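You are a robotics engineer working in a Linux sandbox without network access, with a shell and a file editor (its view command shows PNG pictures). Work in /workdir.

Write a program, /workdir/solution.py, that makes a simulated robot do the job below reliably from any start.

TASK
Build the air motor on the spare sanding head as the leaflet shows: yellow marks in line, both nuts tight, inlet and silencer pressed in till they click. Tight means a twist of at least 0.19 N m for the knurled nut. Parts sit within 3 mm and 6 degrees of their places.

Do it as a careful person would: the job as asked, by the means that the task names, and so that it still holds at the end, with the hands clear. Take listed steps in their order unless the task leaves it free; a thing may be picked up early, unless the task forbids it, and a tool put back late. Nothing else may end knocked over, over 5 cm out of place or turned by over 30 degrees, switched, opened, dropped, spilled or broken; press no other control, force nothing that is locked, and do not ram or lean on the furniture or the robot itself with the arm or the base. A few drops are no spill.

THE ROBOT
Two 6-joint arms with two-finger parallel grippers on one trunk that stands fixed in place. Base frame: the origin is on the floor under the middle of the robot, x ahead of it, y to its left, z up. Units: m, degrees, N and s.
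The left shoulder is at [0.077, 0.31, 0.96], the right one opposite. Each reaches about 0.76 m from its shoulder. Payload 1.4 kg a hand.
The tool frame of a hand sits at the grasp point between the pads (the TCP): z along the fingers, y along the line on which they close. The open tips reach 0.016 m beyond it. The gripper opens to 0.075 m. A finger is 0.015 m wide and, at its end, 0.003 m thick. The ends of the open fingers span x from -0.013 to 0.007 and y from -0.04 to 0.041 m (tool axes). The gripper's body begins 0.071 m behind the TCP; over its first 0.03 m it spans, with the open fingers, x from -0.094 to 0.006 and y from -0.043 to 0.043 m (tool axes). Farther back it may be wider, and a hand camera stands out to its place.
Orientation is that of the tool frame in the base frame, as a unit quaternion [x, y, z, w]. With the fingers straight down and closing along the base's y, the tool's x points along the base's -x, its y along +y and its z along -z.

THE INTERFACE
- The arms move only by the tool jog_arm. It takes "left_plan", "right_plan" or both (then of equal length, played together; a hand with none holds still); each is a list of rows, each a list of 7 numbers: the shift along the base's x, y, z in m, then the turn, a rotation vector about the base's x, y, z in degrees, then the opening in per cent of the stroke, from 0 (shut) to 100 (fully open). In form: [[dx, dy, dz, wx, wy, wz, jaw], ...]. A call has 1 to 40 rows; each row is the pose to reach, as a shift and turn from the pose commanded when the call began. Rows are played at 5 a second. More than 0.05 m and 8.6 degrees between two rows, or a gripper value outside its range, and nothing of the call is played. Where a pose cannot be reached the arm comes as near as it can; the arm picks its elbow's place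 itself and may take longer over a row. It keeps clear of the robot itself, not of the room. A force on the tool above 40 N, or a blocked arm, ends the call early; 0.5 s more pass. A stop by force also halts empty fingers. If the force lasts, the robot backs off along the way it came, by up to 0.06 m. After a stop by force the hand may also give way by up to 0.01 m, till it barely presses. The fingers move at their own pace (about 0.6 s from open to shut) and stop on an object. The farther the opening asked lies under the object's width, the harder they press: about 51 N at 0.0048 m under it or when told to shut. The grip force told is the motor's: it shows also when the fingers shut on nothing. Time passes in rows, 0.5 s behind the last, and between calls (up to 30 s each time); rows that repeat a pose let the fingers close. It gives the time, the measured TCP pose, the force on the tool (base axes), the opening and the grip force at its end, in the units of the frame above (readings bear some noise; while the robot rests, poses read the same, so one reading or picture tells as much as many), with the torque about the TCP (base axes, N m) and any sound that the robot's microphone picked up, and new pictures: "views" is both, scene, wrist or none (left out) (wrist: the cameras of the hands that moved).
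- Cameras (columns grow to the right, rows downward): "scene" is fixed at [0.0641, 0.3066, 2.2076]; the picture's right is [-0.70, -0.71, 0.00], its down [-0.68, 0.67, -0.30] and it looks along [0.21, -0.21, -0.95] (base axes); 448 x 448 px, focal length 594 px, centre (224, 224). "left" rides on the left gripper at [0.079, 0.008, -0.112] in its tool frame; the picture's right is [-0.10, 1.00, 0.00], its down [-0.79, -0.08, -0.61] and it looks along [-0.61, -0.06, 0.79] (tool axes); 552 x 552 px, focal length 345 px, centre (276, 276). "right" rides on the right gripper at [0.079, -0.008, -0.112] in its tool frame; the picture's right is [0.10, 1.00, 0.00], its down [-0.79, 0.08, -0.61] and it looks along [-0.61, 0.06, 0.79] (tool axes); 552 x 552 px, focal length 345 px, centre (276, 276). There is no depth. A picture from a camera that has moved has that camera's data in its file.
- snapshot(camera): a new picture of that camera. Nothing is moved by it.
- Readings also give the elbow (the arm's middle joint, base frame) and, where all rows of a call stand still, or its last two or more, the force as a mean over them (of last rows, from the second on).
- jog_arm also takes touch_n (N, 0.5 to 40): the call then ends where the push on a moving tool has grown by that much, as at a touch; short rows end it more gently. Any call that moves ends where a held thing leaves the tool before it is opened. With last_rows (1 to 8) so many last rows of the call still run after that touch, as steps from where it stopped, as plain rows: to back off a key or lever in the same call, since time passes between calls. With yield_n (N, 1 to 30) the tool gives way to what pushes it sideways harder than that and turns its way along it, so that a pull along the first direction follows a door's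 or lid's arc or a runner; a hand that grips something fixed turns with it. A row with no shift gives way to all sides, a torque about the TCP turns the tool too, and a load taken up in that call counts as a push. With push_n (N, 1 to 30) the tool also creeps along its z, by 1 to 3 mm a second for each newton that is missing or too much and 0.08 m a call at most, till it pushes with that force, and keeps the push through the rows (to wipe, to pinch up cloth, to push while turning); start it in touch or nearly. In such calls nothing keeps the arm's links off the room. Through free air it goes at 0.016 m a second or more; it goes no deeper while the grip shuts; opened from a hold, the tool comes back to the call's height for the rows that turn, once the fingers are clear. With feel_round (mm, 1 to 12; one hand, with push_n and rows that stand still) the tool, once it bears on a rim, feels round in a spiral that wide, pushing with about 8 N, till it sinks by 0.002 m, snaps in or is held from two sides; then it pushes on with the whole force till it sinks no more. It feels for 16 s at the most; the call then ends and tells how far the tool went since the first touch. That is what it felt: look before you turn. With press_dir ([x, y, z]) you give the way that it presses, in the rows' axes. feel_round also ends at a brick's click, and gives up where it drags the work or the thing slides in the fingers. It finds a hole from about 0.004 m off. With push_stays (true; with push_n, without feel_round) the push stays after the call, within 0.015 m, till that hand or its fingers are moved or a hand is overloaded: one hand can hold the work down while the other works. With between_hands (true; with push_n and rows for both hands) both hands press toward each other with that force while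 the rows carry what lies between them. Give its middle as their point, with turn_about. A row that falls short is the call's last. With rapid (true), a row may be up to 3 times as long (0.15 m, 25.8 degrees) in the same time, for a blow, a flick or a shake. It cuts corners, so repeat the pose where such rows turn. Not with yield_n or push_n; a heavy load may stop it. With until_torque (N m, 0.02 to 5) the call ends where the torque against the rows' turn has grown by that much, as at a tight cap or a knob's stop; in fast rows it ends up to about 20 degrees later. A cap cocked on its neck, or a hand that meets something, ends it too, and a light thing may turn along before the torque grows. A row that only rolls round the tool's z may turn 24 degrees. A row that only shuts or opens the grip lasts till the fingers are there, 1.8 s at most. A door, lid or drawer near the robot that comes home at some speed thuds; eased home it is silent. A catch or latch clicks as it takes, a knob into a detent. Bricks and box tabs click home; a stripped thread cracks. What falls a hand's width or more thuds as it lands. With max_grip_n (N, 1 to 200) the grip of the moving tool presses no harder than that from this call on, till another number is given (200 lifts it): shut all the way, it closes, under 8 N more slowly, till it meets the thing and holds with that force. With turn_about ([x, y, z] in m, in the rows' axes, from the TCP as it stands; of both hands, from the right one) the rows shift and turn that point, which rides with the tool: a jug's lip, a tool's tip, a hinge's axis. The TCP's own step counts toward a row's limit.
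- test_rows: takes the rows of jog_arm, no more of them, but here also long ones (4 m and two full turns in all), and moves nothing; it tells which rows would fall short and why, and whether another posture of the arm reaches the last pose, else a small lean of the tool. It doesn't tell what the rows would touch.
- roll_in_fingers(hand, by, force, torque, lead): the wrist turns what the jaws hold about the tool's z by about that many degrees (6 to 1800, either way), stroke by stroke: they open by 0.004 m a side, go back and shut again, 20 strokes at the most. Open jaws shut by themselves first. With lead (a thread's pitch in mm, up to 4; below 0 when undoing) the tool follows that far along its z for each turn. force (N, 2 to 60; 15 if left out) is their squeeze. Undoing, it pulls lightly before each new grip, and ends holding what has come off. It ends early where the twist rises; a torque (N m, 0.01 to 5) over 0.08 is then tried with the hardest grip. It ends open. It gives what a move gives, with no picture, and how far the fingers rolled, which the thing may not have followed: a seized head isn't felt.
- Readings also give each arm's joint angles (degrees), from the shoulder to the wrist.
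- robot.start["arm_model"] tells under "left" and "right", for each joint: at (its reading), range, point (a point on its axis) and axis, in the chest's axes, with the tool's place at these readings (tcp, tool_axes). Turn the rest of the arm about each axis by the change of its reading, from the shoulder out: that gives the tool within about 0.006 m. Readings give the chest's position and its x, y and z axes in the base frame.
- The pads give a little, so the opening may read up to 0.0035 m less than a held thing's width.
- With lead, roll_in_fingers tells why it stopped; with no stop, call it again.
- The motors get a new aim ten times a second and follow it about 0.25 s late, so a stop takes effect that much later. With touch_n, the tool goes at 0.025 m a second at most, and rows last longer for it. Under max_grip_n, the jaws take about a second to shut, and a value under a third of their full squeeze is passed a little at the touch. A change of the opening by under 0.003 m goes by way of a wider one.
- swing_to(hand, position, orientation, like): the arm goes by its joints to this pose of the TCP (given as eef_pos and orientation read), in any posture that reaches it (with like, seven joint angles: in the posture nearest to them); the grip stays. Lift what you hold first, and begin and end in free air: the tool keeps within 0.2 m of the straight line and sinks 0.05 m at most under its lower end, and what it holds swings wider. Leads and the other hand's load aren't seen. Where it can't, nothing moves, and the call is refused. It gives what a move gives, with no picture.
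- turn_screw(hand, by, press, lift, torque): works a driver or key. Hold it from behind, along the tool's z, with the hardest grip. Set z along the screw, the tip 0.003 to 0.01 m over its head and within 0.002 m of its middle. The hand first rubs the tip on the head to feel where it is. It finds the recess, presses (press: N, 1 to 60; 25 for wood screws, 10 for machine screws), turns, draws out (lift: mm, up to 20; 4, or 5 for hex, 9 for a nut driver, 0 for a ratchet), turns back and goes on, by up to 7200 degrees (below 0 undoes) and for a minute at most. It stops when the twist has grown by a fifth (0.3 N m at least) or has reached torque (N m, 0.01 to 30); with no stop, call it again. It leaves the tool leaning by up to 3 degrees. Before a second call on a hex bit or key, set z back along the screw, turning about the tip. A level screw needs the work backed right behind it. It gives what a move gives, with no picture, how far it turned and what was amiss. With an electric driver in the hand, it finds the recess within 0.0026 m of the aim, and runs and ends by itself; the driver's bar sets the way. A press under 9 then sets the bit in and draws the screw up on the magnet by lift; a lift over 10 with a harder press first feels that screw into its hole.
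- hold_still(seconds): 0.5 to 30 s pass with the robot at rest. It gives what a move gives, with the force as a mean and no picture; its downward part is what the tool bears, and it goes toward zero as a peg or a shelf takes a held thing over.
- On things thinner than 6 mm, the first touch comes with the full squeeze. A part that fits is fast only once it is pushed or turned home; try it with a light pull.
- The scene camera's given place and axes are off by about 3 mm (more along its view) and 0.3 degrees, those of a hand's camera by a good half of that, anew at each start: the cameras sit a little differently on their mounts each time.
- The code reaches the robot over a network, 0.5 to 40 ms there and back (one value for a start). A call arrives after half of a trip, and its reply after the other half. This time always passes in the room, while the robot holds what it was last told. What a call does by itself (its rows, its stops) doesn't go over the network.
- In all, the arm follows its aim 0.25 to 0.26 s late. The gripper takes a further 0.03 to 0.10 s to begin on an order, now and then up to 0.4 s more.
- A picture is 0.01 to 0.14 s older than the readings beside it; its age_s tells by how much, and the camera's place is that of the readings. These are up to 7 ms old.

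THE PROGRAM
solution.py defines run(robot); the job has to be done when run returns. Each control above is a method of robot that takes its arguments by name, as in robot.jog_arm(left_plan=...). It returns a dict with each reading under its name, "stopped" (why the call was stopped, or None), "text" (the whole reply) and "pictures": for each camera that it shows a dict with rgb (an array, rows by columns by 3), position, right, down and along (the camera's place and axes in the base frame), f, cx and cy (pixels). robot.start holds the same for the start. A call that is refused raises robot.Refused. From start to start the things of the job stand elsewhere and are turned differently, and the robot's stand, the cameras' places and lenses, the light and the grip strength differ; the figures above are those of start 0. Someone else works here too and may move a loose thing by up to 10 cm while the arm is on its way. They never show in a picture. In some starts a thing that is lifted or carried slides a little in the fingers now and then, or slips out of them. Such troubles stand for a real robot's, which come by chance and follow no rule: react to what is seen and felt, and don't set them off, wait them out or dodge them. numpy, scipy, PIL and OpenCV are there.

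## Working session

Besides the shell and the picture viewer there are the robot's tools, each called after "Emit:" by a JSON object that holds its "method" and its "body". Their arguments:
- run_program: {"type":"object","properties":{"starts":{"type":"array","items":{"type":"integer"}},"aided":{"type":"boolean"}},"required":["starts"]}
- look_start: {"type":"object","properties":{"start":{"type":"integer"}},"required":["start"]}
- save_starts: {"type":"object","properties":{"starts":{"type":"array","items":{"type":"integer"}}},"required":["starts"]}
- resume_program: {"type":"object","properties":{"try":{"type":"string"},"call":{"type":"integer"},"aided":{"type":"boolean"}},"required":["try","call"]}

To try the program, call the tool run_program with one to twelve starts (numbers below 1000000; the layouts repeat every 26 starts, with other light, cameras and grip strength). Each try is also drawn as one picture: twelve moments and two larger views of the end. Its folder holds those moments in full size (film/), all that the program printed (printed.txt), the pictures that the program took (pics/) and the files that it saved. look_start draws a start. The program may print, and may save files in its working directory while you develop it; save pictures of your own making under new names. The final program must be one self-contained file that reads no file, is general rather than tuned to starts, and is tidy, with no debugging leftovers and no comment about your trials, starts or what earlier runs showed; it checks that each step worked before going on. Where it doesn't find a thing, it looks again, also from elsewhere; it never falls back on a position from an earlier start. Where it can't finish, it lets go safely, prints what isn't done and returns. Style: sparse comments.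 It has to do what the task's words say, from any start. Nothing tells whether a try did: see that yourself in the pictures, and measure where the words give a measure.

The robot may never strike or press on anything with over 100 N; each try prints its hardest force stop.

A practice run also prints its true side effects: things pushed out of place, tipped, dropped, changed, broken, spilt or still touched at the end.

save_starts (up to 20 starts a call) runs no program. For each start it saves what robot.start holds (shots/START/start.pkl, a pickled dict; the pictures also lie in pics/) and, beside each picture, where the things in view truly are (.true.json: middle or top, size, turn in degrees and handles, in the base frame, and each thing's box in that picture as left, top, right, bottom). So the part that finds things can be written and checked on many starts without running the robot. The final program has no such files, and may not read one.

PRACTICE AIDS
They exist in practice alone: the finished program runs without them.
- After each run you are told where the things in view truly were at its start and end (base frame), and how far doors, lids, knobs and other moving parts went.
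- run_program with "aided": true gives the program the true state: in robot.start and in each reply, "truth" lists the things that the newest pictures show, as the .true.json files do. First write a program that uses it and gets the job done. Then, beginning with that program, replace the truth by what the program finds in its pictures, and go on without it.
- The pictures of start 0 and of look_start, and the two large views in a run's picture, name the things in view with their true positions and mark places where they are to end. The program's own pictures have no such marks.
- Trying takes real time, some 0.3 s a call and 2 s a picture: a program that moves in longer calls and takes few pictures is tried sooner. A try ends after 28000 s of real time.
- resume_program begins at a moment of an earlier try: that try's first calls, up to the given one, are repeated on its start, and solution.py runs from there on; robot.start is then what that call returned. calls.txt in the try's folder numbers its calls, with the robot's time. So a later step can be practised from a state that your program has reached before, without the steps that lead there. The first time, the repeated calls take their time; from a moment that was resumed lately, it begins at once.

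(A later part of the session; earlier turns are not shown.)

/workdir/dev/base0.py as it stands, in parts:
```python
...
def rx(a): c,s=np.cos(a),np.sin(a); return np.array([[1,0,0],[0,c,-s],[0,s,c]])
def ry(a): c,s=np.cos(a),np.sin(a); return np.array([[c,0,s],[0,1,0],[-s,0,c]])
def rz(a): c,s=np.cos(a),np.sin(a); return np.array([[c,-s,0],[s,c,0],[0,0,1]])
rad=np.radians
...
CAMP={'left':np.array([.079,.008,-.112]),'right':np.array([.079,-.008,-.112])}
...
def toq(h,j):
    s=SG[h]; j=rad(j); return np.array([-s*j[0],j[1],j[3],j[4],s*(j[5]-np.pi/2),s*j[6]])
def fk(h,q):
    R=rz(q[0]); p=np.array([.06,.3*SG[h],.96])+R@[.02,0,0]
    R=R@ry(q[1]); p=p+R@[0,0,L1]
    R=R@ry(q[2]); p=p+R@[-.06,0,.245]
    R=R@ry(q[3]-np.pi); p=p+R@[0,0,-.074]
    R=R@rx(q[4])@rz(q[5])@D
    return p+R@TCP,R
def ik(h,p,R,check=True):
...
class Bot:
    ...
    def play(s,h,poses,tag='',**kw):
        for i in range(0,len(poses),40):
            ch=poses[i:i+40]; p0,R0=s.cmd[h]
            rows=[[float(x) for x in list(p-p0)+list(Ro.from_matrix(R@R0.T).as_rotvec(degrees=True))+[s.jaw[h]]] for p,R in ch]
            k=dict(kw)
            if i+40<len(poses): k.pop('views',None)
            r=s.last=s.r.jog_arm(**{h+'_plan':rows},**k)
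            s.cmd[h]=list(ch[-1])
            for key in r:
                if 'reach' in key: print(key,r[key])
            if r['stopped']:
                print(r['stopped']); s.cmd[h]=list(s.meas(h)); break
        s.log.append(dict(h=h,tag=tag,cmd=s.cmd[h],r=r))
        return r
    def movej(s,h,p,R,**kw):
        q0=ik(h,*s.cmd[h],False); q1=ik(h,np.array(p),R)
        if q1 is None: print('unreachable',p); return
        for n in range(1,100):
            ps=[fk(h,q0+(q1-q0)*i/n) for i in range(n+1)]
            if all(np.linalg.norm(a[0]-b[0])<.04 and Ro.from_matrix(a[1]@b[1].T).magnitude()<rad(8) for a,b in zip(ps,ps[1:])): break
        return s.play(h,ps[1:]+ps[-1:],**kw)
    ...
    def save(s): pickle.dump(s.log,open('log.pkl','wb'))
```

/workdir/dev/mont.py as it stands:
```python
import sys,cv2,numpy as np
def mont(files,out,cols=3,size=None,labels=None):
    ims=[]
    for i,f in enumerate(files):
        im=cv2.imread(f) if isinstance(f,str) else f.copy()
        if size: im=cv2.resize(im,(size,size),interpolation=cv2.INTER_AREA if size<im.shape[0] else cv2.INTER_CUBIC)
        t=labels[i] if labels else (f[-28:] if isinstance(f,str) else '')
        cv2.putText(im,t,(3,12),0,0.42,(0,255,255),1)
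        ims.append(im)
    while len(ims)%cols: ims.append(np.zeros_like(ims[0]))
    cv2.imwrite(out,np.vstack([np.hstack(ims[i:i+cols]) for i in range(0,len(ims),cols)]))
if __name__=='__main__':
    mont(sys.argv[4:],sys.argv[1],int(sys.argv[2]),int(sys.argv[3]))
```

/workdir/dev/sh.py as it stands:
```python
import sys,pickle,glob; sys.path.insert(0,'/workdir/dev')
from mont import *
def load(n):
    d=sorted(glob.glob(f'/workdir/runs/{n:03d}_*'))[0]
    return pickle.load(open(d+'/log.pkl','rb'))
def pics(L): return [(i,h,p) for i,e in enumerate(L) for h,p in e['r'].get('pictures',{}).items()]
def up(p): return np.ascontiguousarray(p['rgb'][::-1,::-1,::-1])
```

View /workdir/runs/005_start18/film.png

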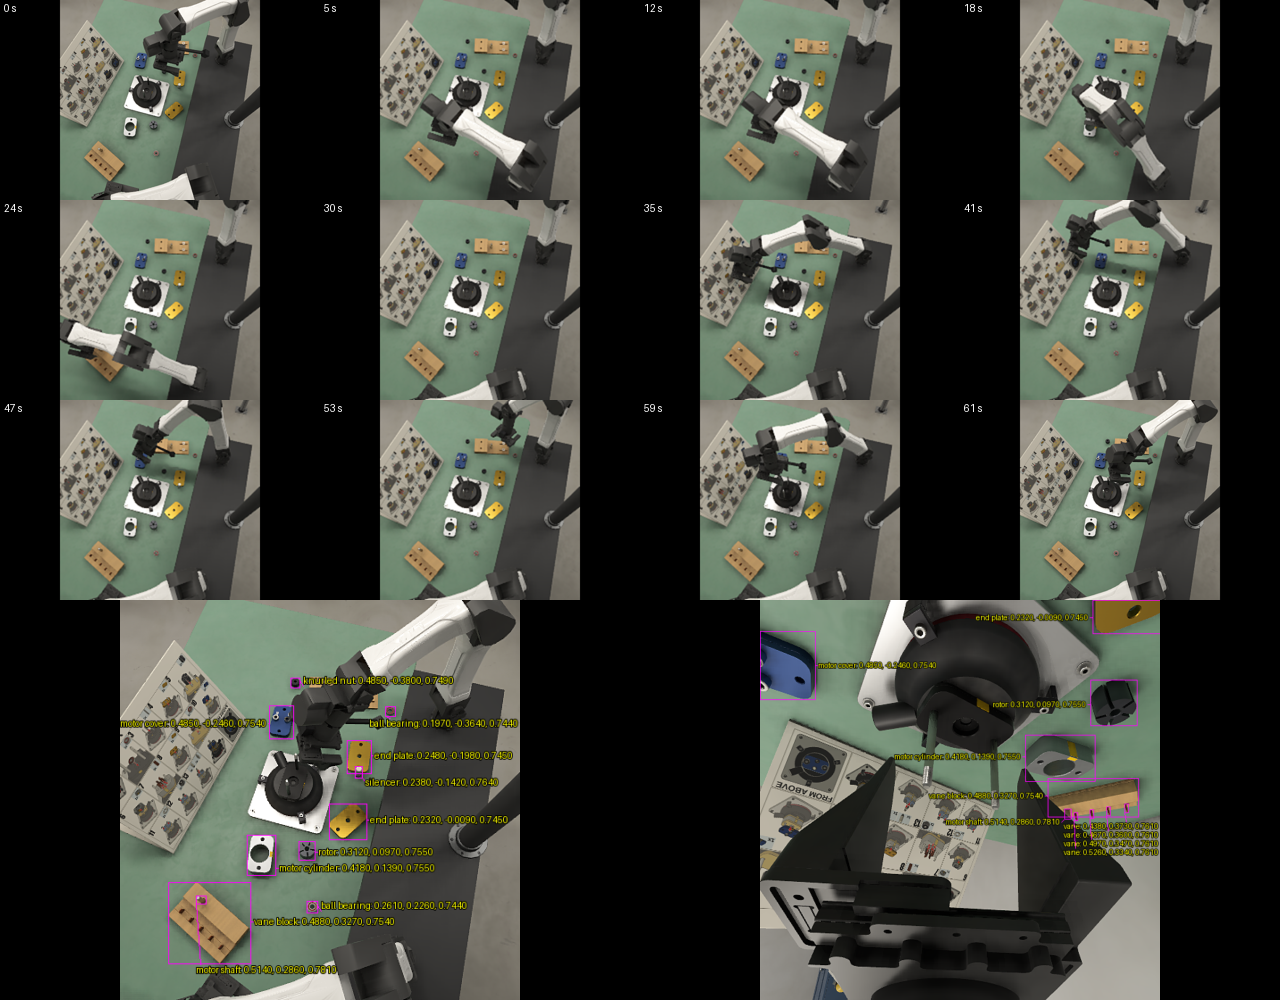

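```bash
cd /workdir; cat >> dev/base0.py <<'E'
def jac(h,q):
    p,R=fk(h,q); J=np.zeros((6,6))
    for i in range(6):
        d=np.zeros(6); d[i]=1e-6; p2,R2=fk(h,q+d)
        J[:3,i]=(p2-p)/1e-6; J[3:,i]=Ro.from_matrix(R2@R.T).as_rotvec()/1e-6
    return J
E
python3 - <<'E'
import sys; sys.path.insert(0,'dev')
from sh import *
from base0 import *
np.set_printoptions(suppress=True,linewidth=200)
L=load(5)
for i,e in enumerate(L):
    h=e['h']; r=e['r']; q=toq(h,r[h+'_joint angles']); u=ik(h,*e['cmd'],False)
    tau=jac(h,q).T@np.r_[r[h+'_force'],r[h+'_ft_torque']]
    print(i,h[0],np.degrees(u-q).round(1),tau.round(2))
E
```

```text
0 r [-0.1  0.   1.2 -1.2  0.6  1.1] [ 0.15 -0.09 -0.5  -0.33  0.01 -0.01]
1 l [ 0.  -1.   0.7 -1.2  1.   0.9] [-0.27 -0.15 -1.01 -0.77 -0.19  0.01]
2 l [ 0.6  1.  -0.9 -1.6 -1.2 -1. ] [-0.09  0.84  1.77  1.44  0.02  0.1 ]
3 l [ 0.1  1.2 -0.5  0.6  0.9  0.8] [ 0.77  1.94  2.48  2.09  0.14 -0.08]
4 l [ 0.9 -0.8  0.7  1.   0.8  0.4] [-0.32 -0.27 -1.16 -0.92 -0.19  0.05]
5 l [-0.4  0.7 -0.6 -1.1 -1.1  0.7] [-0.03  0.78  1.5   1.    0.07 -0.09]
6 l [-0.5 -1.3  1.1 -1.9  1.1  0.8] [ 0.18 -0.17 -1.24 -0.75  0.02  0.02]
7 l [ 0.5  1.2 -1.   1.1 -1.3  0.5] [-0.55  0.54  1.33  0.84 -0.05 -0.11]
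8 l [-0.4 -1.2  1.  -1.7  1.3  0.8] [ 0.   -0.5  -1.56 -0.96  0.    0.07]
9 l [ 0.6 -1.2  0.6  0.9 -0.9 -1.5] [-0.11 -0.33 -1.11 -0.76 -0.09  0.08]
10 l [ 0.2  1.3 -0.9  0.8 -0.8 -0.8] [-0.17  0.75  1.79  1.61 -0.06  0.05]
11 l [ 0.2 -1.7  0.6 -0.8 -0.7 -1.2] [-0.49 -0.12 -1.16 -0.94 -0.17 -0.15]
12 l [-0. -0. -0. -0.  0.  0.] [ 0.03  0.12 -0.07 -0.09  0.02  0.03]
13 r [-0.1 -1.4  2.  -2.5 -0.8 -0.5] [ 0.08 -0.22 -1.05 -0.75  0.07 -0.02]
14 r [ 0.4  1.   0.1 -3.  -0.4  1.6] [-0.59  0.91  1.79  1.52 -0.13  0.04]
15 r [-0.2 -1.5  0.2 -0.6  1.   1.6] [-0.16  0.9   0.69  0.3  -0.09 -0.02]
16 r [ 0.4 -1.6  1.  -2.8  0.4  0.7] [ 0.19  0.01 -1.1  -0.97  0.06 -0.01]
17 r [-0.1  0.6  0.6 -0.6  1.2  1.6] [-0.42  0.67  1.3   1.07 -0.13 -0.04]
18 r [ 0.3 -1.9  2.  -3.2  0.8  1.1] [-0.05 -0.47 -1.64 -1.19 -0.03  0.01]
19 r [ 0.3 -1.1  1.7 -0.3 -0.7 -0.4] [ 0.12 -0.35 -1.22 -0.94  0.08 -0.03]
20 r [-0.3  1.5 -1.6 -1.   0.9  1.4] [ 0.18  0.73  1.55  1.2   0.05 -0.05]
21 r [ 0.4 -1.   1.1 -3.1 -0.6  0.5] [-0.04  0.14 -0.81 -0.6   0.02  0.  ]
22 r [ 0.1  1.9 -0.8 -0.2  0.9  1.2] [ 0.12  0.58  1.69  1.21  0.07 -0.09]
23 r [-0.8 -1.3  1.2 -0.7 -0.6  1.8] [ 0.09 -0.12 -1.24 -1.05  0.09  0.05]
24 r [-0.9  0.2  0.6 -1.5  1.2  2.1] [ 0.35 -0.41 -1.26 -0.71  0.18  0.12]
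25 r [ 0.2  1.3 -0.3 -2.1 -0.8 -0.9] [-0.13  0.45  1.04  0.58 -0.16  0.11]
26 r [-0.5 -0.7  0.2 -0.6 -0.6  1.4] [ 0.24  0.13  0.27  0.03  0.19 -0.08]
27 r [ 0.3  0.4  0.8 -1.  -0.6 -0.5] [-0.21  1.06  1.64  1.2  -0.18  0.23]
28 r [ 0.2 -1.3  1.9 -2.5 -0.7  1.7] [ 0.17 -0.37 -1.19 -0.76  0.1  -0.08]
```

```bash
cd /workdir; cat > dev/e2.py <<'E'
def run(robot):
    np.set_printoptions(suppress=True,linewidth=200)
    b=Bot(robot); h='left'
    b.movej('right',[.25,-.4,1.0],D)
    b.movej(h,[.45,.15,.95],ry(-.3)@D)
    u0=ik(h,*b.cmd[h])
    def go(us,tag):
        r=b.play(h,[fk(h,u0+rad(u)*np.ones(6)) for u in us],tag=tag)
        print(tag,np.round(us[-1],2),np.degrees(toq(h,r[h+'_joint angles'])-u0).round(2),((r[h+'_eef_pos']-fk(h,u0)[0])*1000).round(1),r[h+'_force'],r[h+'_ft_torque'])
    go([-4,-4],'a')
    for u in np.arange(-3.5,1.6,.5): go([u],'up')
    go([1.5]*10,'hold'); go([1.5]*30,'hold')
    for u in np.arange(1.6,2.01,.1): go([u],'fine')
    for u in np.arange(1.5,-3.1,-.5): go([u],'dn')
    for st in (4,-4):
      for rep in (1,2):
        go([st,st],'off')
        go([a*(-1)**i for i,a in enumerate(np.linspace(2.5,0,16)) for k in range(rep)],'dith%d'%rep)
    rng=np.random.default_rng(1)
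    H=np.array([.49,0,.79])
    for h in('left','right'):
        n=0
        while n<28:
            R=rz(rad(rng.uniform(-130,130)))@ry(-rad(rng.uniform(-15,40)))@rx(rad(rng.uniform(-20,20)))@D
            d=R@[-np.sin(.33),rng.uniform(-.15,.15),np.cos(.33)]
            p=H-d*rng.uniform(.25,.36)-R@CAMP[h]
            q=ik(h,p,R)
            if p[2]<.93 or q is None: continue
            q0=ik(h,*b.cmd[h],False)
            if min(fk(h,q0+(q-q0)*t)[0][2] for t in np.linspace(0,1,20))<.925: continue
            b.movej(h,p,R); b.play(h,[(p,R)],views='wrist',tag='cal'); n+=1
        b.movej(h,[.25,.35*SG[h],1.0],D)
    b.save()
E
cat dev/base0.py dev/e2.py > solution.py
```

```text
(no output)
```

Emit:
{"method": "run_program", "body": {"starts": [0,26]}}

```text
start 0: the program crashed; ended at 4 s after 3 calls; force stops 0; side effects: none; picture: runs/006_start0/film.png
truly, at the start (base frame, m): ball bearing middle [0.325, 0.25, 0.744], turned 60.0 degrees; ball bearing middle [0.341, -0.276, 0.744], turned 29.0 degrees; motor shaft middle [0.584, 0.328, 0.781], turned -85.0 degrees; end plate middle [0.417, 0.172, 0.745], turned -73.0 degrees; end plate middle [0.344, -0.154, 0.745], turned 108.0 degrees; rotor middle [0.323, 0.118, 0.755], turned 43.0 degrees; motor cylinder middle [0.311, 0.011, 0.755], turned 138.0 degrees; vane middle [0.476, 0.368, 0.761], turned -85.0 degrees; vane middle [0.508, 0.371, 0.761], turned -85.0 degrees; vane middle [0.54, 0.373, 0.761], turned -85.0 degrees; vane middle [0.572, 0.376, 0.761], turned -85.0 degrees; vane middle [0.603, 0.379, 0.761], turned -85.0 degrees; motor cover middle [0.349, -0.378, 0.754], turned -173.0 degrees; washer middle [0.456, -0.304, 0.757], turned -86.0 degrees; washer middle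 [0.459, -0.348, 0.757], turned -86.0 degrees; knurled nut middle [0.514, -0.471, 0.749], turned 106.0 degrees
truly, at the end (base frame, m): ball bearing middle [0.325, 0.25, 0.744], turned 60.0 degrees; ball bearing middle [0.341, -0.276, 0.744], turned 29.0 degrees; motor shaft middle [0.584, 0.328, 0.781], turned -85.0 degrees; end plate middle [0.417, 0.172, 0.745], turned -73.0 degrees; end plate middle [0.344, -0.154, 0.745], turned 108.0 degrees; rotor middle [0.323, 0.118, 0.755], turned 43.0 degrees; motor cylinder middle [0.311, 0.011, 0.755], turned 138.0 degrees; vane middle [0.476, 0.368, 0.761], turned -85.0 degrees; vane middle [0.508, 0.371, 0.761], turned -85.0 degrees; vane middle [0.54, 0.373, 0.761], turned -85.0 degrees; vane middle [0.572, 0.376, 0.761], turned -85.0 degrees; vane middle [0.603, 0.379, 0.761], turned -85.0 degrees; motor cover middle [0.349, -0.378, 0.754], turned -173.0 degrees; washer middle [0.456, -0.304, 0.757], turned -86.0 degrees; washer middle [0.459, -0.348, 0.757], turned -86.0 degrees; knurled nut middle [0.514, -0.471, 0.749], turned 106.0 degrees
Traceback (most recent call last):
  File "solution.py", line 85, in run
    go([-4,-4],'a')
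    ~~^^^^^^^^^^^^^
  File "solution.py", line 83, in go
    r=b.play(h,[fk(h,u0+rad(u)*np.ones(6)) for u in us],tag=tag)
  File "solution.py", line 42, in play
    r=s.last=s.r.jog_arm(**{h+'_plan':rows},**k)
             ~~~~~~~~~~~^^^^^^^^^^^^^^^^^^^^^^^^
Refused: row 1 steps farther than a row can; nothing moved

start 26: the program crashed; ended at 5 s after 3 calls; force stops 0; side effects: none; picture: runs/006_start26/film.png
truly, at the start (base frame, m): ball bearing middle [0.325, 0.25, 0.744], turned 60.0 degrees; ball bearing middle [0.341, -0.276, 0.744], turned 29.0 degrees; motor shaft middle [0.584, 0.328, 0.781], turned -85.0 degrees; end plate middle [0.417, 0.172, 0.745], turned -73.0 degrees; end plate middle [0.344, -0.154, 0.745], turned 108.0 degrees; rotor middle [0.323, 0.118, 0.755], turned 43.0 degrees; motor cylinder middle [0.311, 0.011, 0.755], turned 138.0 degrees; vane middle [0.476, 0.368, 0.761], turned -85.0 degrees; vane middle [0.508, 0.371, 0.761], turned -85.0 degrees; vane middle [0.54, 0.374, 0.761], turned -85.0 degrees; vane middle [0.571, 0.377, 0.761], turned -85.0 degrees; vane middle [0.603, 0.379, 0.761], turned -85.0 degrees; motor cover middle [0.349, -0.378, 0.754], turned -173.0 degrees; washer middle [0.456, -0.304, 0.757], turned -86.0 degrees; washer middle [0.46, -0.348, 0.757], turned -86.0 degrees; knurled nut middle [0.514, -0.471, 0.749], turned 106.0 degrees
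truly, at the end (base frame, m): ball bearing middle [0.325, 0.25, 0.744], turned 60.0 degrees; ball bearing middle [0.341, -0.276, 0.744], turned 29.0 degrees; motor shaft middle [0.584, 0.328, 0.781], turned -85.0 degrees; end plate middle [0.417, 0.172, 0.745], turned -73.0 degrees; end plate middle [0.344, -0.154, 0.745], turned 108.0 degrees; rotor middle [0.323, 0.118, 0.755], turned 43.0 degrees; motor cylinder middle [0.311, 0.011, 0.755], turned 138.0 degrees; vane middle [0.476, 0.368, 0.761], turned -85.0 degrees; vane middle [0.508, 0.371, 0.761], turned -85.0 degrees; vane middle [0.54, 0.374, 0.761], turned -85.0 degrees; vane middle [0.571, 0.377, 0.761], turned -85.0 degrees; vane middle [0.603, 0.379, 0.761], turned -85.0 degrees; motor cover middle [0.349, -0.378, 0.754], turned -173.0 degrees; washer middle [0.456, -0.304, 0.757], turned -86.0 degrees; washer middle [0.46, -0.348, 0.757], turned -86.0 degrees; knurled nut middle [0.514, -0.471, 0.749], turned 106.0 degrees
Traceback (most recent call last):
  File "solution.py", line 85, in run
    go([-4,-4],'a')
    ~~^^^^^^^^^^^^^
  File "solution.py", line 83, in go
    r=b.play(h,[fk(h,u0+rad(u)*np.ones(6)) for u in us],tag=tag)
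  File "solution.py", line 42, in play
    r=s.last=s.r.jog_arm(**{h+'_plan':rows},**k)
             ~~~~~~~~~~~^^^^^^^^^^^^^^^^^^^^^^^^
Refused: row 1 steps farther than a row can; nothing moved
```

```bash
cd /workdir; sed -i 's/rad(u)\*np.ones(6)/rad(u)*np.array([.5,.8,-.8,1,.8,.8])/; s/go(\[-4,-4\]/go([-2,-4,-4]/; s/go(\[st,st\]/go([0,st\/2,st,st]/' dev/e2.py; cat dev/base0.py dev/e2.py > solution.py
```

```text
(no output)
```

Emit:
{"method": "run_program", "body": {"starts": [0,26]}}

```text
start 0: the program crashed; ended at 35 s after 33 calls; force stops 0; side effects: none; picture: runs/007_start0/film.png
truly, at the start (base frame, m): ball bearing middle [0.325, 0.25, 0.744], turned 60.0 degrees; ball bearing middle [0.341, -0.276, 0.744], turned 29.0 degrees; motor shaft middle [0.584, 0.328, 0.781], turned -85.0 degrees; end plate middle [0.417, 0.172, 0.745], turned -73.0 degrees; end plate middle [0.344, -0.154, 0.745], turned 108.0 degrees; rotor middle [0.323, 0.118, 0.755], turned 43.0 degrees; motor cylinder middle [0.311, 0.011, 0.755], turned 138.0 degrees; vane middle [0.476, 0.368, 0.761], turned -85.0 degrees; vane middle [0.508, 0.371, 0.761], turned -85.0 degrees; vane middle [0.54, 0.373, 0.761], turned -85.0 degrees; vane middle [0.572, 0.376, 0.761], turned -85.0 degrees; vane middle [0.603, 0.379, 0.761], turned -85.0 degrees; motor cover middle [0.349, -0.378, 0.754], turned -173.0 degrees; washer middle [0.456, -0.304, 0.757], turned -86.0 degrees; washer middle [0.459, -0.348, 0.757], turned -86.0 degrees; knurled nut middle [0.514, -0.471, 0.749], turned 106.0 degrees
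truly, at the end (base frame, m): ball bearing middle [0.325, 0.25, 0.744], turned 60.0 degrees; ball bearing middle [0.341, -0.276, 0.744], turned 29.0 degrees; motor shaft middle [0.584, 0.328, 0.781], turned -85.0 degrees; end plate middle [0.417, 0.172, 0.745], turned -73.0 degrees; end plate middle [0.344, -0.154, 0.745], turned 108.0 degrees; rotor middle [0.323, 0.118, 0.755], turned 43.0 degrees; motor cylinder middle [0.311, 0.011, 0.755], turned 138.0 degrees; vane middle [0.476, 0.368, 0.761], turned -85.0 degrees; vane middle [0.508, 0.371, 0.761], turned -85.0 degrees; vane middle [0.54, 0.373, 0.761], turned -85.0 degrees; vane middle [0.572, 0.376, 0.761], turned -85.0 degrees; vane middle [0.603, 0.379, 0.761], turned -85.0 degrees; motor cover middle [0.349, -0.378, 0.754], turned -173.0 degrees; washer middle [0.456, -0.304, 0.757], turned -86.0 degrees; washer middle [0.459, -0.348, 0.757], turned -86.0 degrees; knurled nut middle [0.514, -0.471, 0.749], turned 106.0 degrees
]
fine 1.7 [ 0.39  0.02 -0.25  0.69  0.51  0.58] [-0.3  4.1  1. ] [-4.2, 2.0, -0.2] [-0.03, 0.01, -0.06]
fine 1.8 [ 0.39  0.42 -0.75  1.29  0.51  0.68] [-0.7  4.4  0.2] [-4.5, 1.2, -1.3] [-0.05, -0.03, -0.07]
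fine 1.9 [ 0.39  0.42 -0.75  1.39  0.71  0.78] [-0.4  5.1  0.3] [-2.9, 0.6, -1.0] [-0.05, -0.01, -0.09]
fine 2.0 [ 0.39  0.42 -0.75  1.39  0.81  0.78] [-0.3  5.2  0.3] [-3.2, 0.6, -0.6] [-0.05, -0.02, -0.01]
dn 1.5 [ 0.39  0.42 -0.85  1.39  0.71  0.78] [-0.3  5.   0.4] [-1.7, 0.2, -0.3] [-0.02, -0.02, -0.07]
dn 1.0 [ 0.39  0.42 -0.85  1.39  0.71  0.78] [-0.5  4.5  0.7] [-0.2, 0.5, 0.2] [0.0, 0.0, -0.02]
dn 0.5 [ 0.19  0.42 -0.95  1.19  0.61  0.78] [-0.1  3.   1.1] [2.6, -0.3, 2.0] [0.06, 0.04, 0.05]
dn 0.0 [ 0.09  0.42 -0.95  1.09  0.61  0.78] [0.2 1.8 1.4] [2.6, -2.3, 1.4] [0.07, 0.05, 0.05]
dn -0.5 [-0.01  0.42 -0.35  0.49  0.61  0.58] [ 0.4  1.4 -1.3] [2.2, -0.6, 1.5] [0.04, 0.07, 0.02]
dn -1.0 [-0.01  0.42 -0.25 -0.01 -0.09  0.08] [ 0.8 -0.6 -1.5] [4.6, -1.6, 1.0] [0.0, 0.06, 0.02]
dn -1.5 [-0.31  0.42  0.45 -0.51 -0.39 -0.22] [-0.9 -2.7 -4.8] [4.5, -1.9, 1.2] [0.04, 0.03, 0.09]
dn -2.0 [-0.61  0.32  0.55 -1.01 -0.89 -0.92] [-0.8 -6.3 -4.7] [4.5, -1.5, 0.6] [0.05, 0.04, 0.05]
dn -2.5 [-0.71 -0.28  1.15 -1.71 -1.29 -1.22] [-1.5 -8.4 -3.5] [4.8, -2.1, 1.9] [0.01, 0.03, 0.08]
dn -3.0 [-1.21 -0.48  1.25 -1.91 -1.39 -1.52] [ -2.1 -12.3  -1.5] [4.4, -2.5, 2.5] [0.07, 0.05, 0.08]
off 4 [ 1.49  2.02 -1.95  3.19  2.21  2.38] [ 1.  16.5 -5.9] [-5.1, 1.9, -1.7] [-0.07, -0.05, -0.06]
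Traceback (most recent call last):
  File "solution.py", line 93, in run
    go([a*(-1)**i for i,a in enumerate(np.linspace(2.5,0,16)) for k in range(rep)],'dith%d'%rep)
    ~~^^^^^^^^^^^^^^^^^^^^^^^^^^^^^^^^^^^^^^^^^^^^^^^^^^^^^^^^^^^^^^^^^^^^^^^^^^^^^^^^^^^^^^^^^^
  File "solution.py", line 83, in go
    r=b.play(h,[fk(h,u0+rad(u)*np.array([.5,.8,-.8,1,.8,.8])) for u in us],tag=tag)
  File "solution.py", line 42, in play
    r=s.last=s.r.jog_arm(**{h+'_plan':rows},**k)
             ~~~~~~~~~~~^^^^^^^^^^^^^^^^^^^^^^^^
Refused: row 2 steps farther than a row can; nothing moved

start 26: the program crashed; ended at 36 s after 33 calls; force stops 0; side effects: none; picture: runs/007_start26/film.png
truly, at the start (base frame, m): ball bearing middle [0.325, 0.25, 0.744], turned 60.0 degrees; ball bearing middle [0.341, -0.276, 0.744], turned 29.0 degrees; motor shaft middle [0.584, 0.328, 0.781], turned -85.0 degrees; end plate middle [0.417, 0.172, 0.745], turned -73.0 degrees; end plate middle [0.344, -0.154, 0.745], turned 108.0 degrees; rotor middle [0.323, 0.118, 0.755], turned 43.0 degrees; motor cylinder middle [0.311, 0.011, 0.755], turned 138.0 degrees; vane middle [0.476, 0.368, 0.761], turned -85.0 degrees; vane middle [0.508, 0.371, 0.761], turned -85.0 degrees; vane middle [0.54, 0.374, 0.761], turned -85.0 degrees; vane middle [0.571, 0.377, 0.761], turned -85.0 degrees; vane middle [0.603, 0.379, 0.761], turned -85.0 degrees; motor cover middle [0.349, -0.378, 0.754], turned -173.0 degrees; washer middle [0.456, -0.304, 0.757], turned -86.0 degrees; washer middle [0.46, -0.348, 0.757], turned -86.0 degrees; knurled nut middle [0.514, -0.471, 0.749], turned 106.0 degrees
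truly, at the end (base frame, m): ball bearing middle [0.325, 0.25, 0.744], turned 60.0 degrees; ball bearing middle [0.341, -0.276, 0.744], turned 29.0 degrees; motor shaft middle [0.584, 0.328, 0.781], turned -85.0 degrees; end plate middle [0.417, 0.172, 0.745], turned -73.0 degrees; end plate middle [0.344, -0.154, 0.745], turned 108.0 degrees; rotor middle [0.323, 0.118, 0.755], turned 43.0 degrees; motor cylinder middle [0.311, 0.011, 0.755], turned 138.0 degrees; vane middle [0.476, 0.368, 0.761], turned -85.0 degrees; vane middle [0.508, 0.371, 0.761], turned -85.0 degrees; vane middle [0.54, 0.374, 0.761], turned -85.0 degrees; vane middle [0.571, 0.377, 0.761], turned -85.0 degrees; vane middle [0.603, 0.379, 0.761], turned -85.0 degrees; motor cover middle [0.349, -0.378, 0.754], turned -173.0 degrees; washer middle [0.456, -0.304, 0.757], turned -86.0 degrees; washer middle [0.46, -0.348, 0.757], turned -86.0 degrees; knurled nut middle [0.514, -0.471, 0.749], turned 106.0 degrees
1.7 [ 0.39  0.02 -0.15  0.79  0.51  0.58] [-1.3  4.6 -0.2] [-3.6, 1.1, -0.9] [-0.04, -0.03, -0.03]
fine 1.8 [ 0.49  0.22 -0.25  0.99  0.51  0.58] [-1.3  5.2 -0.8] [-5.3, 1.2, -1.6] [-0.05, -0.06, -0.06]
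fine 1.9 [ 0.49  0.22 -0.25  0.99  0.51  0.58] [-1.4  5.4 -0.8] [-5.4, 0.9, -1.9] [-0.02, -0.06, -0.06]
fine 2.0 [ 0.49  0.42 -0.45  1.29  0.91  0.98] [-1.1  6.1 -1.5] [-4.7, 1.1, -2.6] [-0.11, -0.01, -0.06]
dn 1.5 [ 0.49  0.42 -0.55  1.39  1.01  1.08] [-1.1  6.2 -1.2] [-1.1, -0.1, -0.9] [-0.03, 0.0, -0.04]
dn 1.0 [ 0.39  0.42 -0.55  1.39  0.91  1.08] [-1.2  5.6 -1. ] [-0.3, 0.6, 0.0] [0.01, 0.02, 0.0]
dn 0.5 [ 0.19  0.42 -0.55  1.39  0.81  1.08] [-1.7  4.5 -0.8] [-0.9, 1.1, -0.3] [-0.01, 0.02, 0.02]
dn 0.0 [ 0.09  0.42 -0.65  1.09  0.81  0.78] [-0.8  3.  -0.8] [0.4, 0.1, 0.3] [0.07, 0.05, 0.05]
dn -0.5 [ 0.09  0.42 -0.35  0.39  0.31  0.58] [ 0.5  1.3 -1.5] [3.4, -1.1, 1.1] [0.02, 0.05, 0.04]
dn -1.0 [-0.31  0.42 -0.25  0.19  0.21  0.18] [-0.5 -1.7 -2. ] [3.1, -0.7, 1.8] [0.05, 0.06, 0.04]
dn -1.5 [-0.31  0.42  0.35 -0.31 -0.39 -0.22] [-1.2 -3.  -4.3] [3.9, -1.0, 1.0] [-0.02, 0.05, 0.08]
dn -2.0 [-0.71  0.22  0.65 -1.01 -0.89 -0.62] [-1.6 -7.1 -4.2] [5.2, -2.2, 1.4] [0.06, -0.01, 0.06]
dn -2.5 [-0.91 -0.18  1.05 -1.41 -0.89 -1.12] [-2.1 -8.6 -3.2] [3.7, -2.3, 1.1] [0.04, 0.04, 0.03]
dn -3.0 [-1.11 -0.38  1.15 -1.71 -1.49 -1.42] [ -2.5 -11.5  -2.6] [3.9, -0.8, 1.6] [0.02, 0.04, 0.05]
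off 4 [ 1.49  2.02 -1.95  2.99  2.31  2.38] [ 1.6 16.6 -5.5] [-5.1, 2.1, -1.1] [-0.03, -0.02, -0.06]
Traceback (most recent call last):
  File "solution.py", line 93, in run
    go([a*(-1)**i for i,a in enumerate(np.linspace(2.5,0,16)) for k in range(rep)],'dith%d'%rep)
    ~~^^^^^^^^^^^^^^^^^^^^^^^^^^^^^^^^^^^^^^^^^^^^^^^^^^^^^^^^^^^^^^^^^^^^^^^^^^^^^^^^^^^^^^^^^^
  File "solution.py", line 83, in go
    r=b.play(h,[fk(h,u0+rad(u)*np.array([.5,.8,-.8,1,.8,.8])) for u in us],tag=tag)
  File "solution.py", line 42, in play
    r=s.last=s.r.jog_arm(**{h+'_plan':rows},**k)
             ~~~~~~~~~~~^^^^^^^^^^^^^^^^^^^^^^^^
Refused: row 2 steps farther than a row can; nothing moved
```

```bash
cd /workdir; cat runs/007_start0/printed.txt | cut -c1-130; tail -9 runs/007_start26/printed.txt | cut -c1-130
```

```text
a -4 [-1.81 -1.98  3.15 -3.41 -2.39 -2.32] [ -6.3 -16.9   0.1] [4.9, -0.9, 0.7] [0.03, 0.02, 0.05]
up -3.5 [-1.71 -1.98  3.15 -3.51 -2.29 -2.32] [ -6.  -16.8   0.1] [0.9, -0.1, 0.6] [-0.01, 0.0, 0.01]
up -3.0 [-1.61 -1.98  3.25 -3.51 -2.39 -2.32] [ -5.9 -15.8  -0.3] [-0.6, 0.8, -1.6] [0.01, -0.05, 0.01]
up -2.5 [-1.51 -1.98  3.15 -3.31 -2.19 -2.32] [ -5.8 -14.7   0.1] [-1.8, 0.6, -2.5] [-0.06, -0.05, 0.0]
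up -2.0 [-1.41 -1.98  2.95 -3.21 -2.19 -2.32] [ -5.2 -14.    0.9] [-1.1, 0.7, -1.0] [-0.05, -0.01, -0.01]
up -1.5 [-1.41 -1.98  2.35 -2.41 -1.79 -1.82] [ -5.2 -13.1   3.7] [-3.6, 0.6, -1.6] [-0.05, -0.03, -0.05]
up -1.0 [-1.11 -1.98  2.25 -2.11 -1.49 -1.52] [ -5.2 -10.5   3.6] [-4.0, 1.6, -1.0] [-0.06, -0.01, -0.02]
up -0.5 [-0.71 -1.48  1.25 -1.31 -1.39 -1.22] [-2.8 -7.8  4.3] [-4.0, 2.2, -1.4] [-0.04, -0.01, -0.04]
up 0.0 [-0.51 -1.18  1.05 -0.71 -0.79 -1.02] [-3.4 -4.6  3.4] [-4.9, 1.8, -1.2] [0.0, -0.03, -0.03]
up 0.5 [-0.41 -0.78  0.65 -0.21 -0.09 -0.12] [-2.9 -2.2  2.2] [-3.9, 1.4, -2.4] [-0.05, -0.06, -0.04]
up 1.0 [-0.01 -0.28 -0.05  0.39 -0.09  0.18] [-1.4 -0.   1.6] [-4.4, 0.5, -2.3] [-0.04, 0.0, -0.02]
up 1.5 [ 0.09 -0.08 -0.05  0.59  0.41  0.58] [-1.8  2.1  0.8] [-5.0, 2.1, -1.8] [-0.03, -0.02, -0.02]
hold 1.5 [ 0.09 -0.08 -0.15  0.69  0.51  0.58] [-1.4  2.8  0.7] [-5.1, 1.0, -2.0] [-0.03, 0.01, -0.03]
hold 1.5 [ 0.19  0.02 -0.25  0.69  0.51  0.58] [-0.8  3.   0.7] [-4.0, 1.3, -1.5] [-0.04, -0.03, -0.04]
fine 1.6 [ 0.19  0.02 -0.25  0.69  0.51  0.58] [-0.6  3.2  0.8] [-3.4, 1.2, -0.9] [-0.05, -0.02, -0.03]
fine 1.7 [ 0.39  0.02 -0.25  0.69  0.51  0.58] [-0.3  4.1  1. ] [-4.2, 2.0, -0.2] [-0.03, 0.01, -0.06]
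fine 1.8 [ 0.39  0.42 -0.75  1.29  0.51  0.68] [-0.7  4.4  0.2] [-4.5, 1.2, -1.3] [-0.05, -0.03, -0.07]
fine 1.9 [ 0.39  0.42 -0.75  1.39  0.71  0.78] [-0.4  5.1  0.3] [-2.9, 0.6, -1.0] [-0.05, -0.01, -0.09]
fine 2.0 [ 0.39  0.42 -0.75  1.39  0.81  0.78] [-0.3  5.2  0.3] [-3.2, 0.6, -0.6] [-0.05, -0.02, -0.01]
dn 1.5 [ 0.39  0.42 -0.85  1.39  0.71  0.78] [-0.3  5.   0.4] [-1.7, 0.2, -0.3] [-0.02, -0.02, -0.07]
dn 1.0 [ 0.39  0.42 -0.85  1.39  0.71  0.78] [-0.5  4.5  0.7] [-0.2, 0.5, 0.2] [0.0, 0.0, -0.02]
dn 0.5 [ 0.19  0.42 -0.95  1.19  0.61  0.78] [-0.1  3.   1.1] [2.6, -0.3, 2.0] [0.06, 0.04, 0.05]
dn 0.0 [ 0.09  0.42 -0.95  1.09  0.61  0.78] [0.2 1.8 1.4] [2.6, -2.3, 1.4] [0.07, 0.05, 0.05]
dn -0.5 [-0.01  0.42 -0.35  0.49  0.61  0.58] [ 0.4  1.4 -1.3] [2.2, -0.6, 1.5] [0.04, 0.07, 0.02]
dn -1.0 [-0.01  0.42 -0.25 -0.01 -0.09  0.08] [ 0.8 -0.6 -1.5] [4.6, -1.6, 1.0] [0.0, 0.06, 0.02]
dn -1.5 [-0.31  0.42  0.45 -0.51 -0.39 -0.22] [-0.9 -2.7 -4.8] [4.5, -1.9, 1.2] [0.04, 0.03, 0.09]
dn -2.0 [-0.61  0.32  0.55 -1.01 -0.89 -0.92] [-0.8 -6.3 -4.7] [4.5, -1.5, 0.6] [0.05, 0.04, 0.05]
dn -2.5 [-0.71 -0.28  1.15 -1.71 -1.29 -1.22] [-1.5 -8.4 -3.5] [4.8, -2.1, 1.9] [0.01, 0.03, 0.08]
dn -3.0 [-1.21 -0.48  1.25 -1.91 -1.39 -1.52] [ -2.1 -12.3  -1.5] [4.4, -2.5, 2.5] [0.07, 0.05, 0.08]
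off 4 [ 1.49  2.02 -1.95  3.19  2.21  2.38] [ 1.  16.5 -5.9] [-5.1, 1.9, -1.7] [-0.07, -0.05, -0.06]
Traceback (most recent call last):
  File "solution.py", line 93, in run
    go([a*(-1)**i for i,a in enumerate(np.linspace(2.5,0,16)) for k in range(rep)],'dith%d'%rep)
    ~~^^^^^^^^^^^^^^^^^^^^^^^^^^^^^^^^^^^^^^^^^^^^^^^^^^^^^^^^^^^^^^^^^^^^^^^^^^^^^^^^^^^^^^^^^^
  File "solution.py", line 83, in go
    r=b.play(h,[fk(h,u0+rad(u)*np.array([.5,.8,-.8,1,.8,.8])) for u in us],tag=tag)
  File "solution.py", line 42, in play
    r=s.last=s.r.jog_arm(**{h+'_plan':rows},**k)
             ~~~~~~~~~~~^^^^^^^^^^^^^^^^^^^^^^^^
Refused: row 2 steps farther than a row can; nothing moved
  File "solution.py", line 42, in play
    r=s.last=s.r.jog_arm(**{h+'_plan':rows},**k)
             ~~~~~~~~~~~^^^^^^^^^^^^^^^^^^^^^^^^
           ~~~~~~~~~~~~^^
Refused: row 2 steps farther than a row can; nothing moved
```

```bash
cd /workdir; python3 - <<'E'
s=open('dev/base0.py').read()
s=s.replace("""        for i in range(0,len(poses),40):
""","""        out=[]; a=s.cmd[h]
        for b in poses:
            rv=Ro.from_matrix(b[1]@a[1].T).as_rotvec(); n=int(max(np.linalg.norm(b[0]-a[0])/.049,np.linalg.norm(rv)/rad(8.4)))+1
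            out+=[(a[0]+(b[0]-a[0])*k/n,Ro.from_rotvec(rv*k/n).as_matrix()@a[1]) for k in range(1,n+1)]; a=b
        poses=out
        for i in range(0,len(poses),40):
""")
open('dev/base0.py','w').write(s)
E
cat > dev/e2.py <<'E'
def run(robot):
    np.set_printoptions(suppress=True,linewidth=200)
    b=Bot(robot); h='left'
    b.movej('right',[.25,-.4,1.0],D)
    b.movej(h,[.48,.15,.92],ry(-.3)@D)
    u0=ik(h,*b.cmd[h]); S=np.array([.5,.8,-.8,1,.8,.8])
    def go(us,tag):
        r=b.play(h,[fk(h,u0+rad(u)) for u in us],tag=tag)
        b.log[-1]['u']=np.array(us); b.log[-1]['u0']=u0
    def dith(rep=1): go([S*a*(-1)**i for i,a in enumerate(np.linspace(2.5,0,16)) for k in range(rep)],'dith%d'%rep)
    for st in (4,-4):
      for rep in (1,2):
        go([S*st]*2,'off'); dith(rep)
    for j in (0,2,3,4):
        e=np.eye(6)[j]
        dith()
        for a in np.array((.4,.8,1.0,1.2,1.4,1.6,1.8,2.0,2.4))*(.5 if j==0 else 1):
            for sg in (1,-1): go([e*a*sg,e*0],'pulse%d'%j)
        dith()
        for a in (.3,.5,.7):
            for sg in (1,-1): go([e*a*sg*(.5 if j==0 else 1)]*20+[e*0],'creep%d'%j)
    for d in (0,0,0,.1,.2,.3,.4):
        go([S*(d-a) for a in (2,4,4,3,2,1,0,0)],'reapp')
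    rng=np.random.default_rng(1)
    H=np.array([.49,0,.79])
    b.movej(h,[.4,.2,1.0],ry(-.3)@D)
    for h in('left','right'):
        n=0
        while n<28:
            R=rz(rad(rng.uniform(-130,130)))@ry(-rad(rng.uniform(-15,40)))@rx(rad(rng.uniform(-20,20)))@D
            d=R@[-np.sin(.33),rng.uniform(-.15,.15),np.cos(.33)]
            p=H-d*rng.uniform(.25,.36)-R@CAMP[h]
            q=ik(h,p,R)
            if p[2]<.93 or q is None: continue
            q0=ik(h,*b.cmd[h],False)
            if min(fk(h,q0+(q-q0)*t)[0][2] for t in np.linspace(0,1,20))<.925: continue
            b.movej(h,p,R); b.play(h,[(p,R)],views='wrist',tag='cal'); n+=1
        b.movej(h,[.25,.35*SG[h],1.0],D)
    b.save()
E
cat dev/base0.py dev/e2.py > solution.py
```

```text
(no output)
```

Emit:
{"method": "run_program", "body": {"starts": [0,26]}}

```text
start 0: the program ran to its end; ended at 445 s after 236 calls; force stops 0; side effects: none; picture: runs/008_start0/film.png
truly, at the start (base frame, m): ball bearing middle [0.325, 0.25, 0.744], turned 60.0 degrees; ball bearing middle [0.341, -0.276, 0.744], turned 29.0 degrees; motor shaft middle [0.584, 0.328, 0.781], turned -85.0 degrees; end plate middle [0.417, 0.172, 0.745], turned -73.0 degrees; end plate middle [0.344, -0.154, 0.745], turned 108.0 degrees; rotor middle [0.323, 0.118, 0.755], turned 43.0 degrees; motor cylinder middle [0.311, 0.011, 0.755], turned 138.0 degrees; vane middle [0.476, 0.368, 0.761], turned -85.0 degrees; vane middle [0.508, 0.371, 0.761], turned -85.0 degrees; vane middle [0.54, 0.373, 0.761], turned -85.0 degrees; vane middle [0.572, 0.376, 0.761], turned -85.0 degrees; vane middle [0.603, 0.379, 0.761], turned -85.0 degrees; motor cover middle [0.349, -0.378, 0.754], turned -173.0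 degrees; washer middle [0.456, -0.304, 0.757], turned -86.0 degrees; washer middle [0.459, -0.348, 0.757], turned -86.0 degrees; knurled nut middle [0.514, -0.471, 0.749], turned 106.0 degrees
truly, at the end (base frame, m): ball bearing middle [0.325, 0.25, 0.744], turned 60.0 degrees; ball bearing middle [0.341, -0.276, 0.744], turned 29.0 degrees; motor shaft middle [0.584, 0.328, 0.781], turned -85.0 degrees; end plate middle [0.417, 0.172, 0.745], turned -73.0 degrees; end plate middle [0.344, -0.154, 0.745], turned 108.0 degrees; rotor middle [0.323, 0.118, 0.755], turned 43.0 degrees; motor cylinder middle [0.311, 0.011, 0.755], turned 138.0 degrees; motor cover middle [0.349, -0.378, 0.754], turned -173.0 degrees; washer middle [0.456, -0.304, 0.757], turned -86.0 degrees; washer middle [0.459, -0.348, 0.757], turned -86.0 degrees; knurled nut middle [0.514, -0.471, 0.749], turned 106.0 degrees; knurled nut middle [0.554, -0.205, 0.749], turned 27.0 degrees; air inlet middle [0.614, -0.196, 0.762], turned 46.0 degrees; silencer middle [0.64, -0.389, 0.764], turned -16.0 degrees; vane block middle [0.542, 0.352, 0.754], turned -85.0 degrees; parts board middle [0.526, -0.321, 0.75], turned -86.0 degrees

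start 26: the program ran to its end; ended at 445 s after 236 calls; force stops 0; side effects: none; picture: runs/008_start26/film.png
truly, at the start (base frame, m): ball bearing middle [0.325, 0.25, 0.744], turned 60.0 degrees; ball bearing middle [0.341, -0.276, 0.744], turned 29.0 degrees; motor shaft middle [0.584, 0.328, 0.781], turned -85.0 degrees; end plate middle [0.417, 0.172, 0.745], turned -73.0 degrees; end plate middle [0.344, -0.154, 0.745], turned 108.0 degrees; rotor middle [0.323, 0.118, 0.755], turned 43.0 degrees; motor cylinder middle [0.311, 0.011, 0.755], turned 138.0 degrees; vane middle [0.476, 0.368, 0.761], turned -85.0 degrees; vane middle [0.508, 0.371, 0.761], turned -85.0 degrees; vane middle [0.54, 0.374, 0.761], turned -85.0 degrees; vane middle [0.571, 0.377, 0.761], turned -85.0 degrees; vane middle [0.603, 0.379, 0.761], turned -85.0 degrees; motor cover middle [0.349, -0.378, 0.754], turned -173.0 degrees; washer middle [0.456, -0.304, 0.757], turned -86.0 degrees; washer middle [0.46, -0.348, 0.757], turned -86.0 degrees; knurled nut middle [0.514, -0.471, 0.749], turned 106.0 degrees
truly, at the end (base frame, m): ball bearing middle [0.325, 0.25, 0.744], turned 60.0 degrees; ball bearing middle [0.341, -0.276, 0.744], turned 29.0 degrees; end plate middle [0.417, 0.172, 0.745], turned -73.0 degrees; end plate middle [0.344, -0.154, 0.745], turned 108.0 degrees; rotor middle [0.323, 0.118, 0.755], turned 43.0 degrees; motor cylinder middle [0.311, 0.011, 0.755], turned 138.0 degrees; motor cover middle [0.349, -0.378, 0.754], turned -173.0 degrees; washer middle [0.456, -0.304, 0.757], turned -86.0 degrees; washer middle [0.46, -0.348, 0.757], turned -86.0 degrees; knurled nut middle [0.514, -0.471, 0.749], turned 106.0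 degrees; knurled nut middle [0.554, -0.205, 0.749], turned 27.0 degrees; air inlet middle [0.614, -0.196, 0.762], turned 46.0 degrees; silencer middle [0.64, -0.389, 0.764], turned -16.0 degrees; vane block middle [0.542, 0.352, 0.754], turned -85.0 degrees; parts board middle [0.526, -0.321, 0.75], turned -86.0 degrees
```

```bash
cd /workdir; cat runs/008_start0/printed.txt | cut -c1-130 | tail -5; python3 - <<'E'
import sys; sys.path.insert(0,'dev')
from sh import *
from base0 import *
np.set_printoptions(suppress=True,linewidth=200)
L=load(8); h='left'; last=None; tag=None
for e in L:
    if 'u' not in e: continue
    r=e['r']; q=np.degrees(toq(h,r[h+'_joint angles'])-e['u0']); p=(r[h+'_eef_pos']-fk(h,e['u0'])[0])*1000
    t=e['tag']
    if t[:5] in('pulse','creep'):
        j=int(t[5]); J=jac(h,e['u0'])[:3,j]
        if t!=tag: print('\n',t,'mm/deg %.1f'%(np.linalg.norm(J)*17.45),end=': ')
        print('%.1f>%.2f(%.1f)'%(e['u'][0][j],(p-last)@J/(J@J)/17.45,q[j]),end=' ')
    else: print('\n',t,q.round(1),p.round(1),end='')
    last=p; tag=t
E
```

```text
 off [ 1.5  1.7 -1.2  2.7  2.5  2.5] [-1.  18.  -7.8]
 dith1 [-0.1  0.8  0.6  0.   0.2  0.3] [-3.5  0.9 -8.7]
 off [ 1.7  1.9 -2.3  3.1  2.3  2.4] [ 2.1 18.3 -4.5]
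 dith2 [-0.   0.1  0.6 -0.2  0.  -0.1] [-2.1  0.9 -3.8]
 off [-2.  -1.3  2.4 -3.  -2.2 -2.2] [ -5.6 -20.3  -0.4]
 dith1 [-0.  -0.6  0.5 -0.2  0.  -0. ] [-1.2 -0.   1.8]
 off [-1.8 -1.4  2.4 -3.  -2.5 -2.4] [ -5.1 -19.2  -0.3]
 dith2 [-0.1  0.2  0.8 -0.2  0.   0.2] [-2.9  0.1 -5. ]
 dith1 [-0.   0.2  0.6 -0.2  0.1 -0. ] [-1.8  0.9 -3.8]
 pulse0 mm/deg 7.8: 0.2>-0.08(-0.1) -0.2>0.00(-0.1) 0.4>0.07(0.1) -0.4>0.00(0.1) 0.5>0.07(0.1) -0.5>-0.04(0.1) 0.6>-0.01(0.1) -0.6>0.00(0.1) 0.7>0.08(0.2) -0.7>-0.11(0.1) 0.8>0.03(0.1) -0.8>0.02(0.1) 0.9>0.07(0.2) -0.9>-0.04(0.2) 1.0>0.05(0.2) -1.0>-0.07(0.1) 1.2>0.14(0.3) -1.2>-0.16(0.1) 
 dith1 [ 0.1  0.2  0.4 -0.2  0.1 -0.1] [-0.9  1.2 -3.3]
 creep0 mm/deg 7.8: 0.1>-0.03(0.1) -0.1>-0.00(0.1) 0.2>0.03(0.1) -0.2>-0.13(-0.0) 0.3>0.04(-0.0) -0.3>0.07(0.1) 
 dith1 [-0.   0.1  0.2  0.2  0.1  0.1] [-1.4  0.9 -1.7]
 pulse2 mm/deg 6.6: 0.4>-0.01(0.2) -0.4>-0.01(0.1) 0.8>0.00(0.2) -0.8>0.00(0.1) 1.0>0.23(0.3) -1.0>-0.02(0.3) 1.2>0.04(0.4) -1.2>-0.05(0.3) 1.4>0.01(0.3) -1.4>-0.31(0.1) 1.6>0.64(0.6) -1.6>-0.70(0.0) 1.8>0.75(0.7) -1.8>-1.16(-0.5) 2.0>0.68(0.3) -2.0>-0.80(-0.5) 2.4>0.64(0.1) -2.4>-1.03(-0.9) 
 dith1 [-0.   0.1  0.1  0.1  0.  -0. ] [-1.3  0.1 -1.6]
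 creep2 mm/deg 6.6: 0.3>-0.01(0.1) -0.3>-0.09(0.0) 0.5>0.35(0.4) -0.5>-0.09(0.3) 0.7>0.17(0.5) -0.7>-0.45(0.0) 
 dith1 [ 0.1  0.1  0.3 -0.1  0.  -0.1] [-0.6  1.4 -1.8]
 pulse3 mm/deg 4.3: 0.4>-0.01(-0.1) -0.4>-0.04(-0.1) 0.8>0.03(-0.1) -0.8>-0.06(-0.1) 1.0>0.12(0.0) -1.0>-0.05(0.0) 1.2>0.09(0.1) -1.2>-0.03(0.1) 1.4>0.01(0.1) -1.4>-0.15(0.0) 1.6>0.44(0.4) -1.6>-0.10(0.3) 1.8>0.11(0.5) -1.8>-0.37(0.1) 2.0>0.45(0.5) -2.0>-0.85(-0.3) 2.4>0.93(0.6) -2.4>-0.94(-0.3) 
 dith1 [-0.1  0.2 -0.2  0.2  0.1 -0. ] [-0.3 -0.4 -0.6]
 creep3 mm/deg 4.3: 0.3>0.06(0.2) -0.3>0.01(0.2) 0.5>0.07(0.2) -0.5>-0.09(0.2) 0.7>0.06(0.3) -0.7>-0.35(-0.1) 
 dith1 [-0.   0.1  0.5 -0.2  0.  -0. ] [-1.8  1.  -3.4]
 pulse4 mm/deg 2.9: 0.4>-0.02(0.0) -0.4>0.00(0.0) 0.8>0.01(0.0) -0.8>0.03(0.0) 1.0>-0.10(0.0) -1.0>0.11(0.0) 1.2>0.18(0.0) -1.2>-0.20(-0.1) 1.4>-0.29(0.0) -1.4>0.31(-0.1) 1.6>0.04(0.1) -1.6>0.01(-0.1) 1.8>0.11(0.2) -1.8>-0.06(-0.1) 2.0>-0.08(0.1) -2.0>-0.42(-0.4) 2.4>0.75(0.3) -2.4>-0.73(-0.2) 
 dith1 [ 0.1  0.1  0.4  0.   0.  -0. ] [-1.5  1.2 -2.7]
 creep4 mm/deg 2.9: 0.3>-0.16(0.0) -0.3>0.01(0.0) 0.5>0.07(0.0) -0.5>-0.11(0.0) 0.7>0.24(0.0) -0.7>-0.03(-0.1) 
 reapp [-0.3 -1.3  0.7 -0.8 -0.9 -1. ] [-0.9 -4.4  6.2]
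 reapp [-0.3 -1.3  1.  -0.9 -0.9 -0.8] [-2.1 -4.3  4.7]
 reapp [-0.4 -1.3  1.1 -1.  -0.6 -0.8] [-2.1 -4.6  4.3]
 reapp [-0.2 -1.3  1.3 -1.  -1.  -0.8] [-2.2 -3.4  3.5]
 reapp [-0.2 -1.2  0.8 -0.7 -0.7 -0.5] [-1.1 -3.3  5.8]
 reapp [-0.1 -1.2  0.6 -0.3 -0.9 -0.7] [-1.8 -2.6  5.8]
 reapp [-0.1 -0.8  0.4 -0.1 -0.6 -0.6] [-1.7 -1.6  4.4]
```

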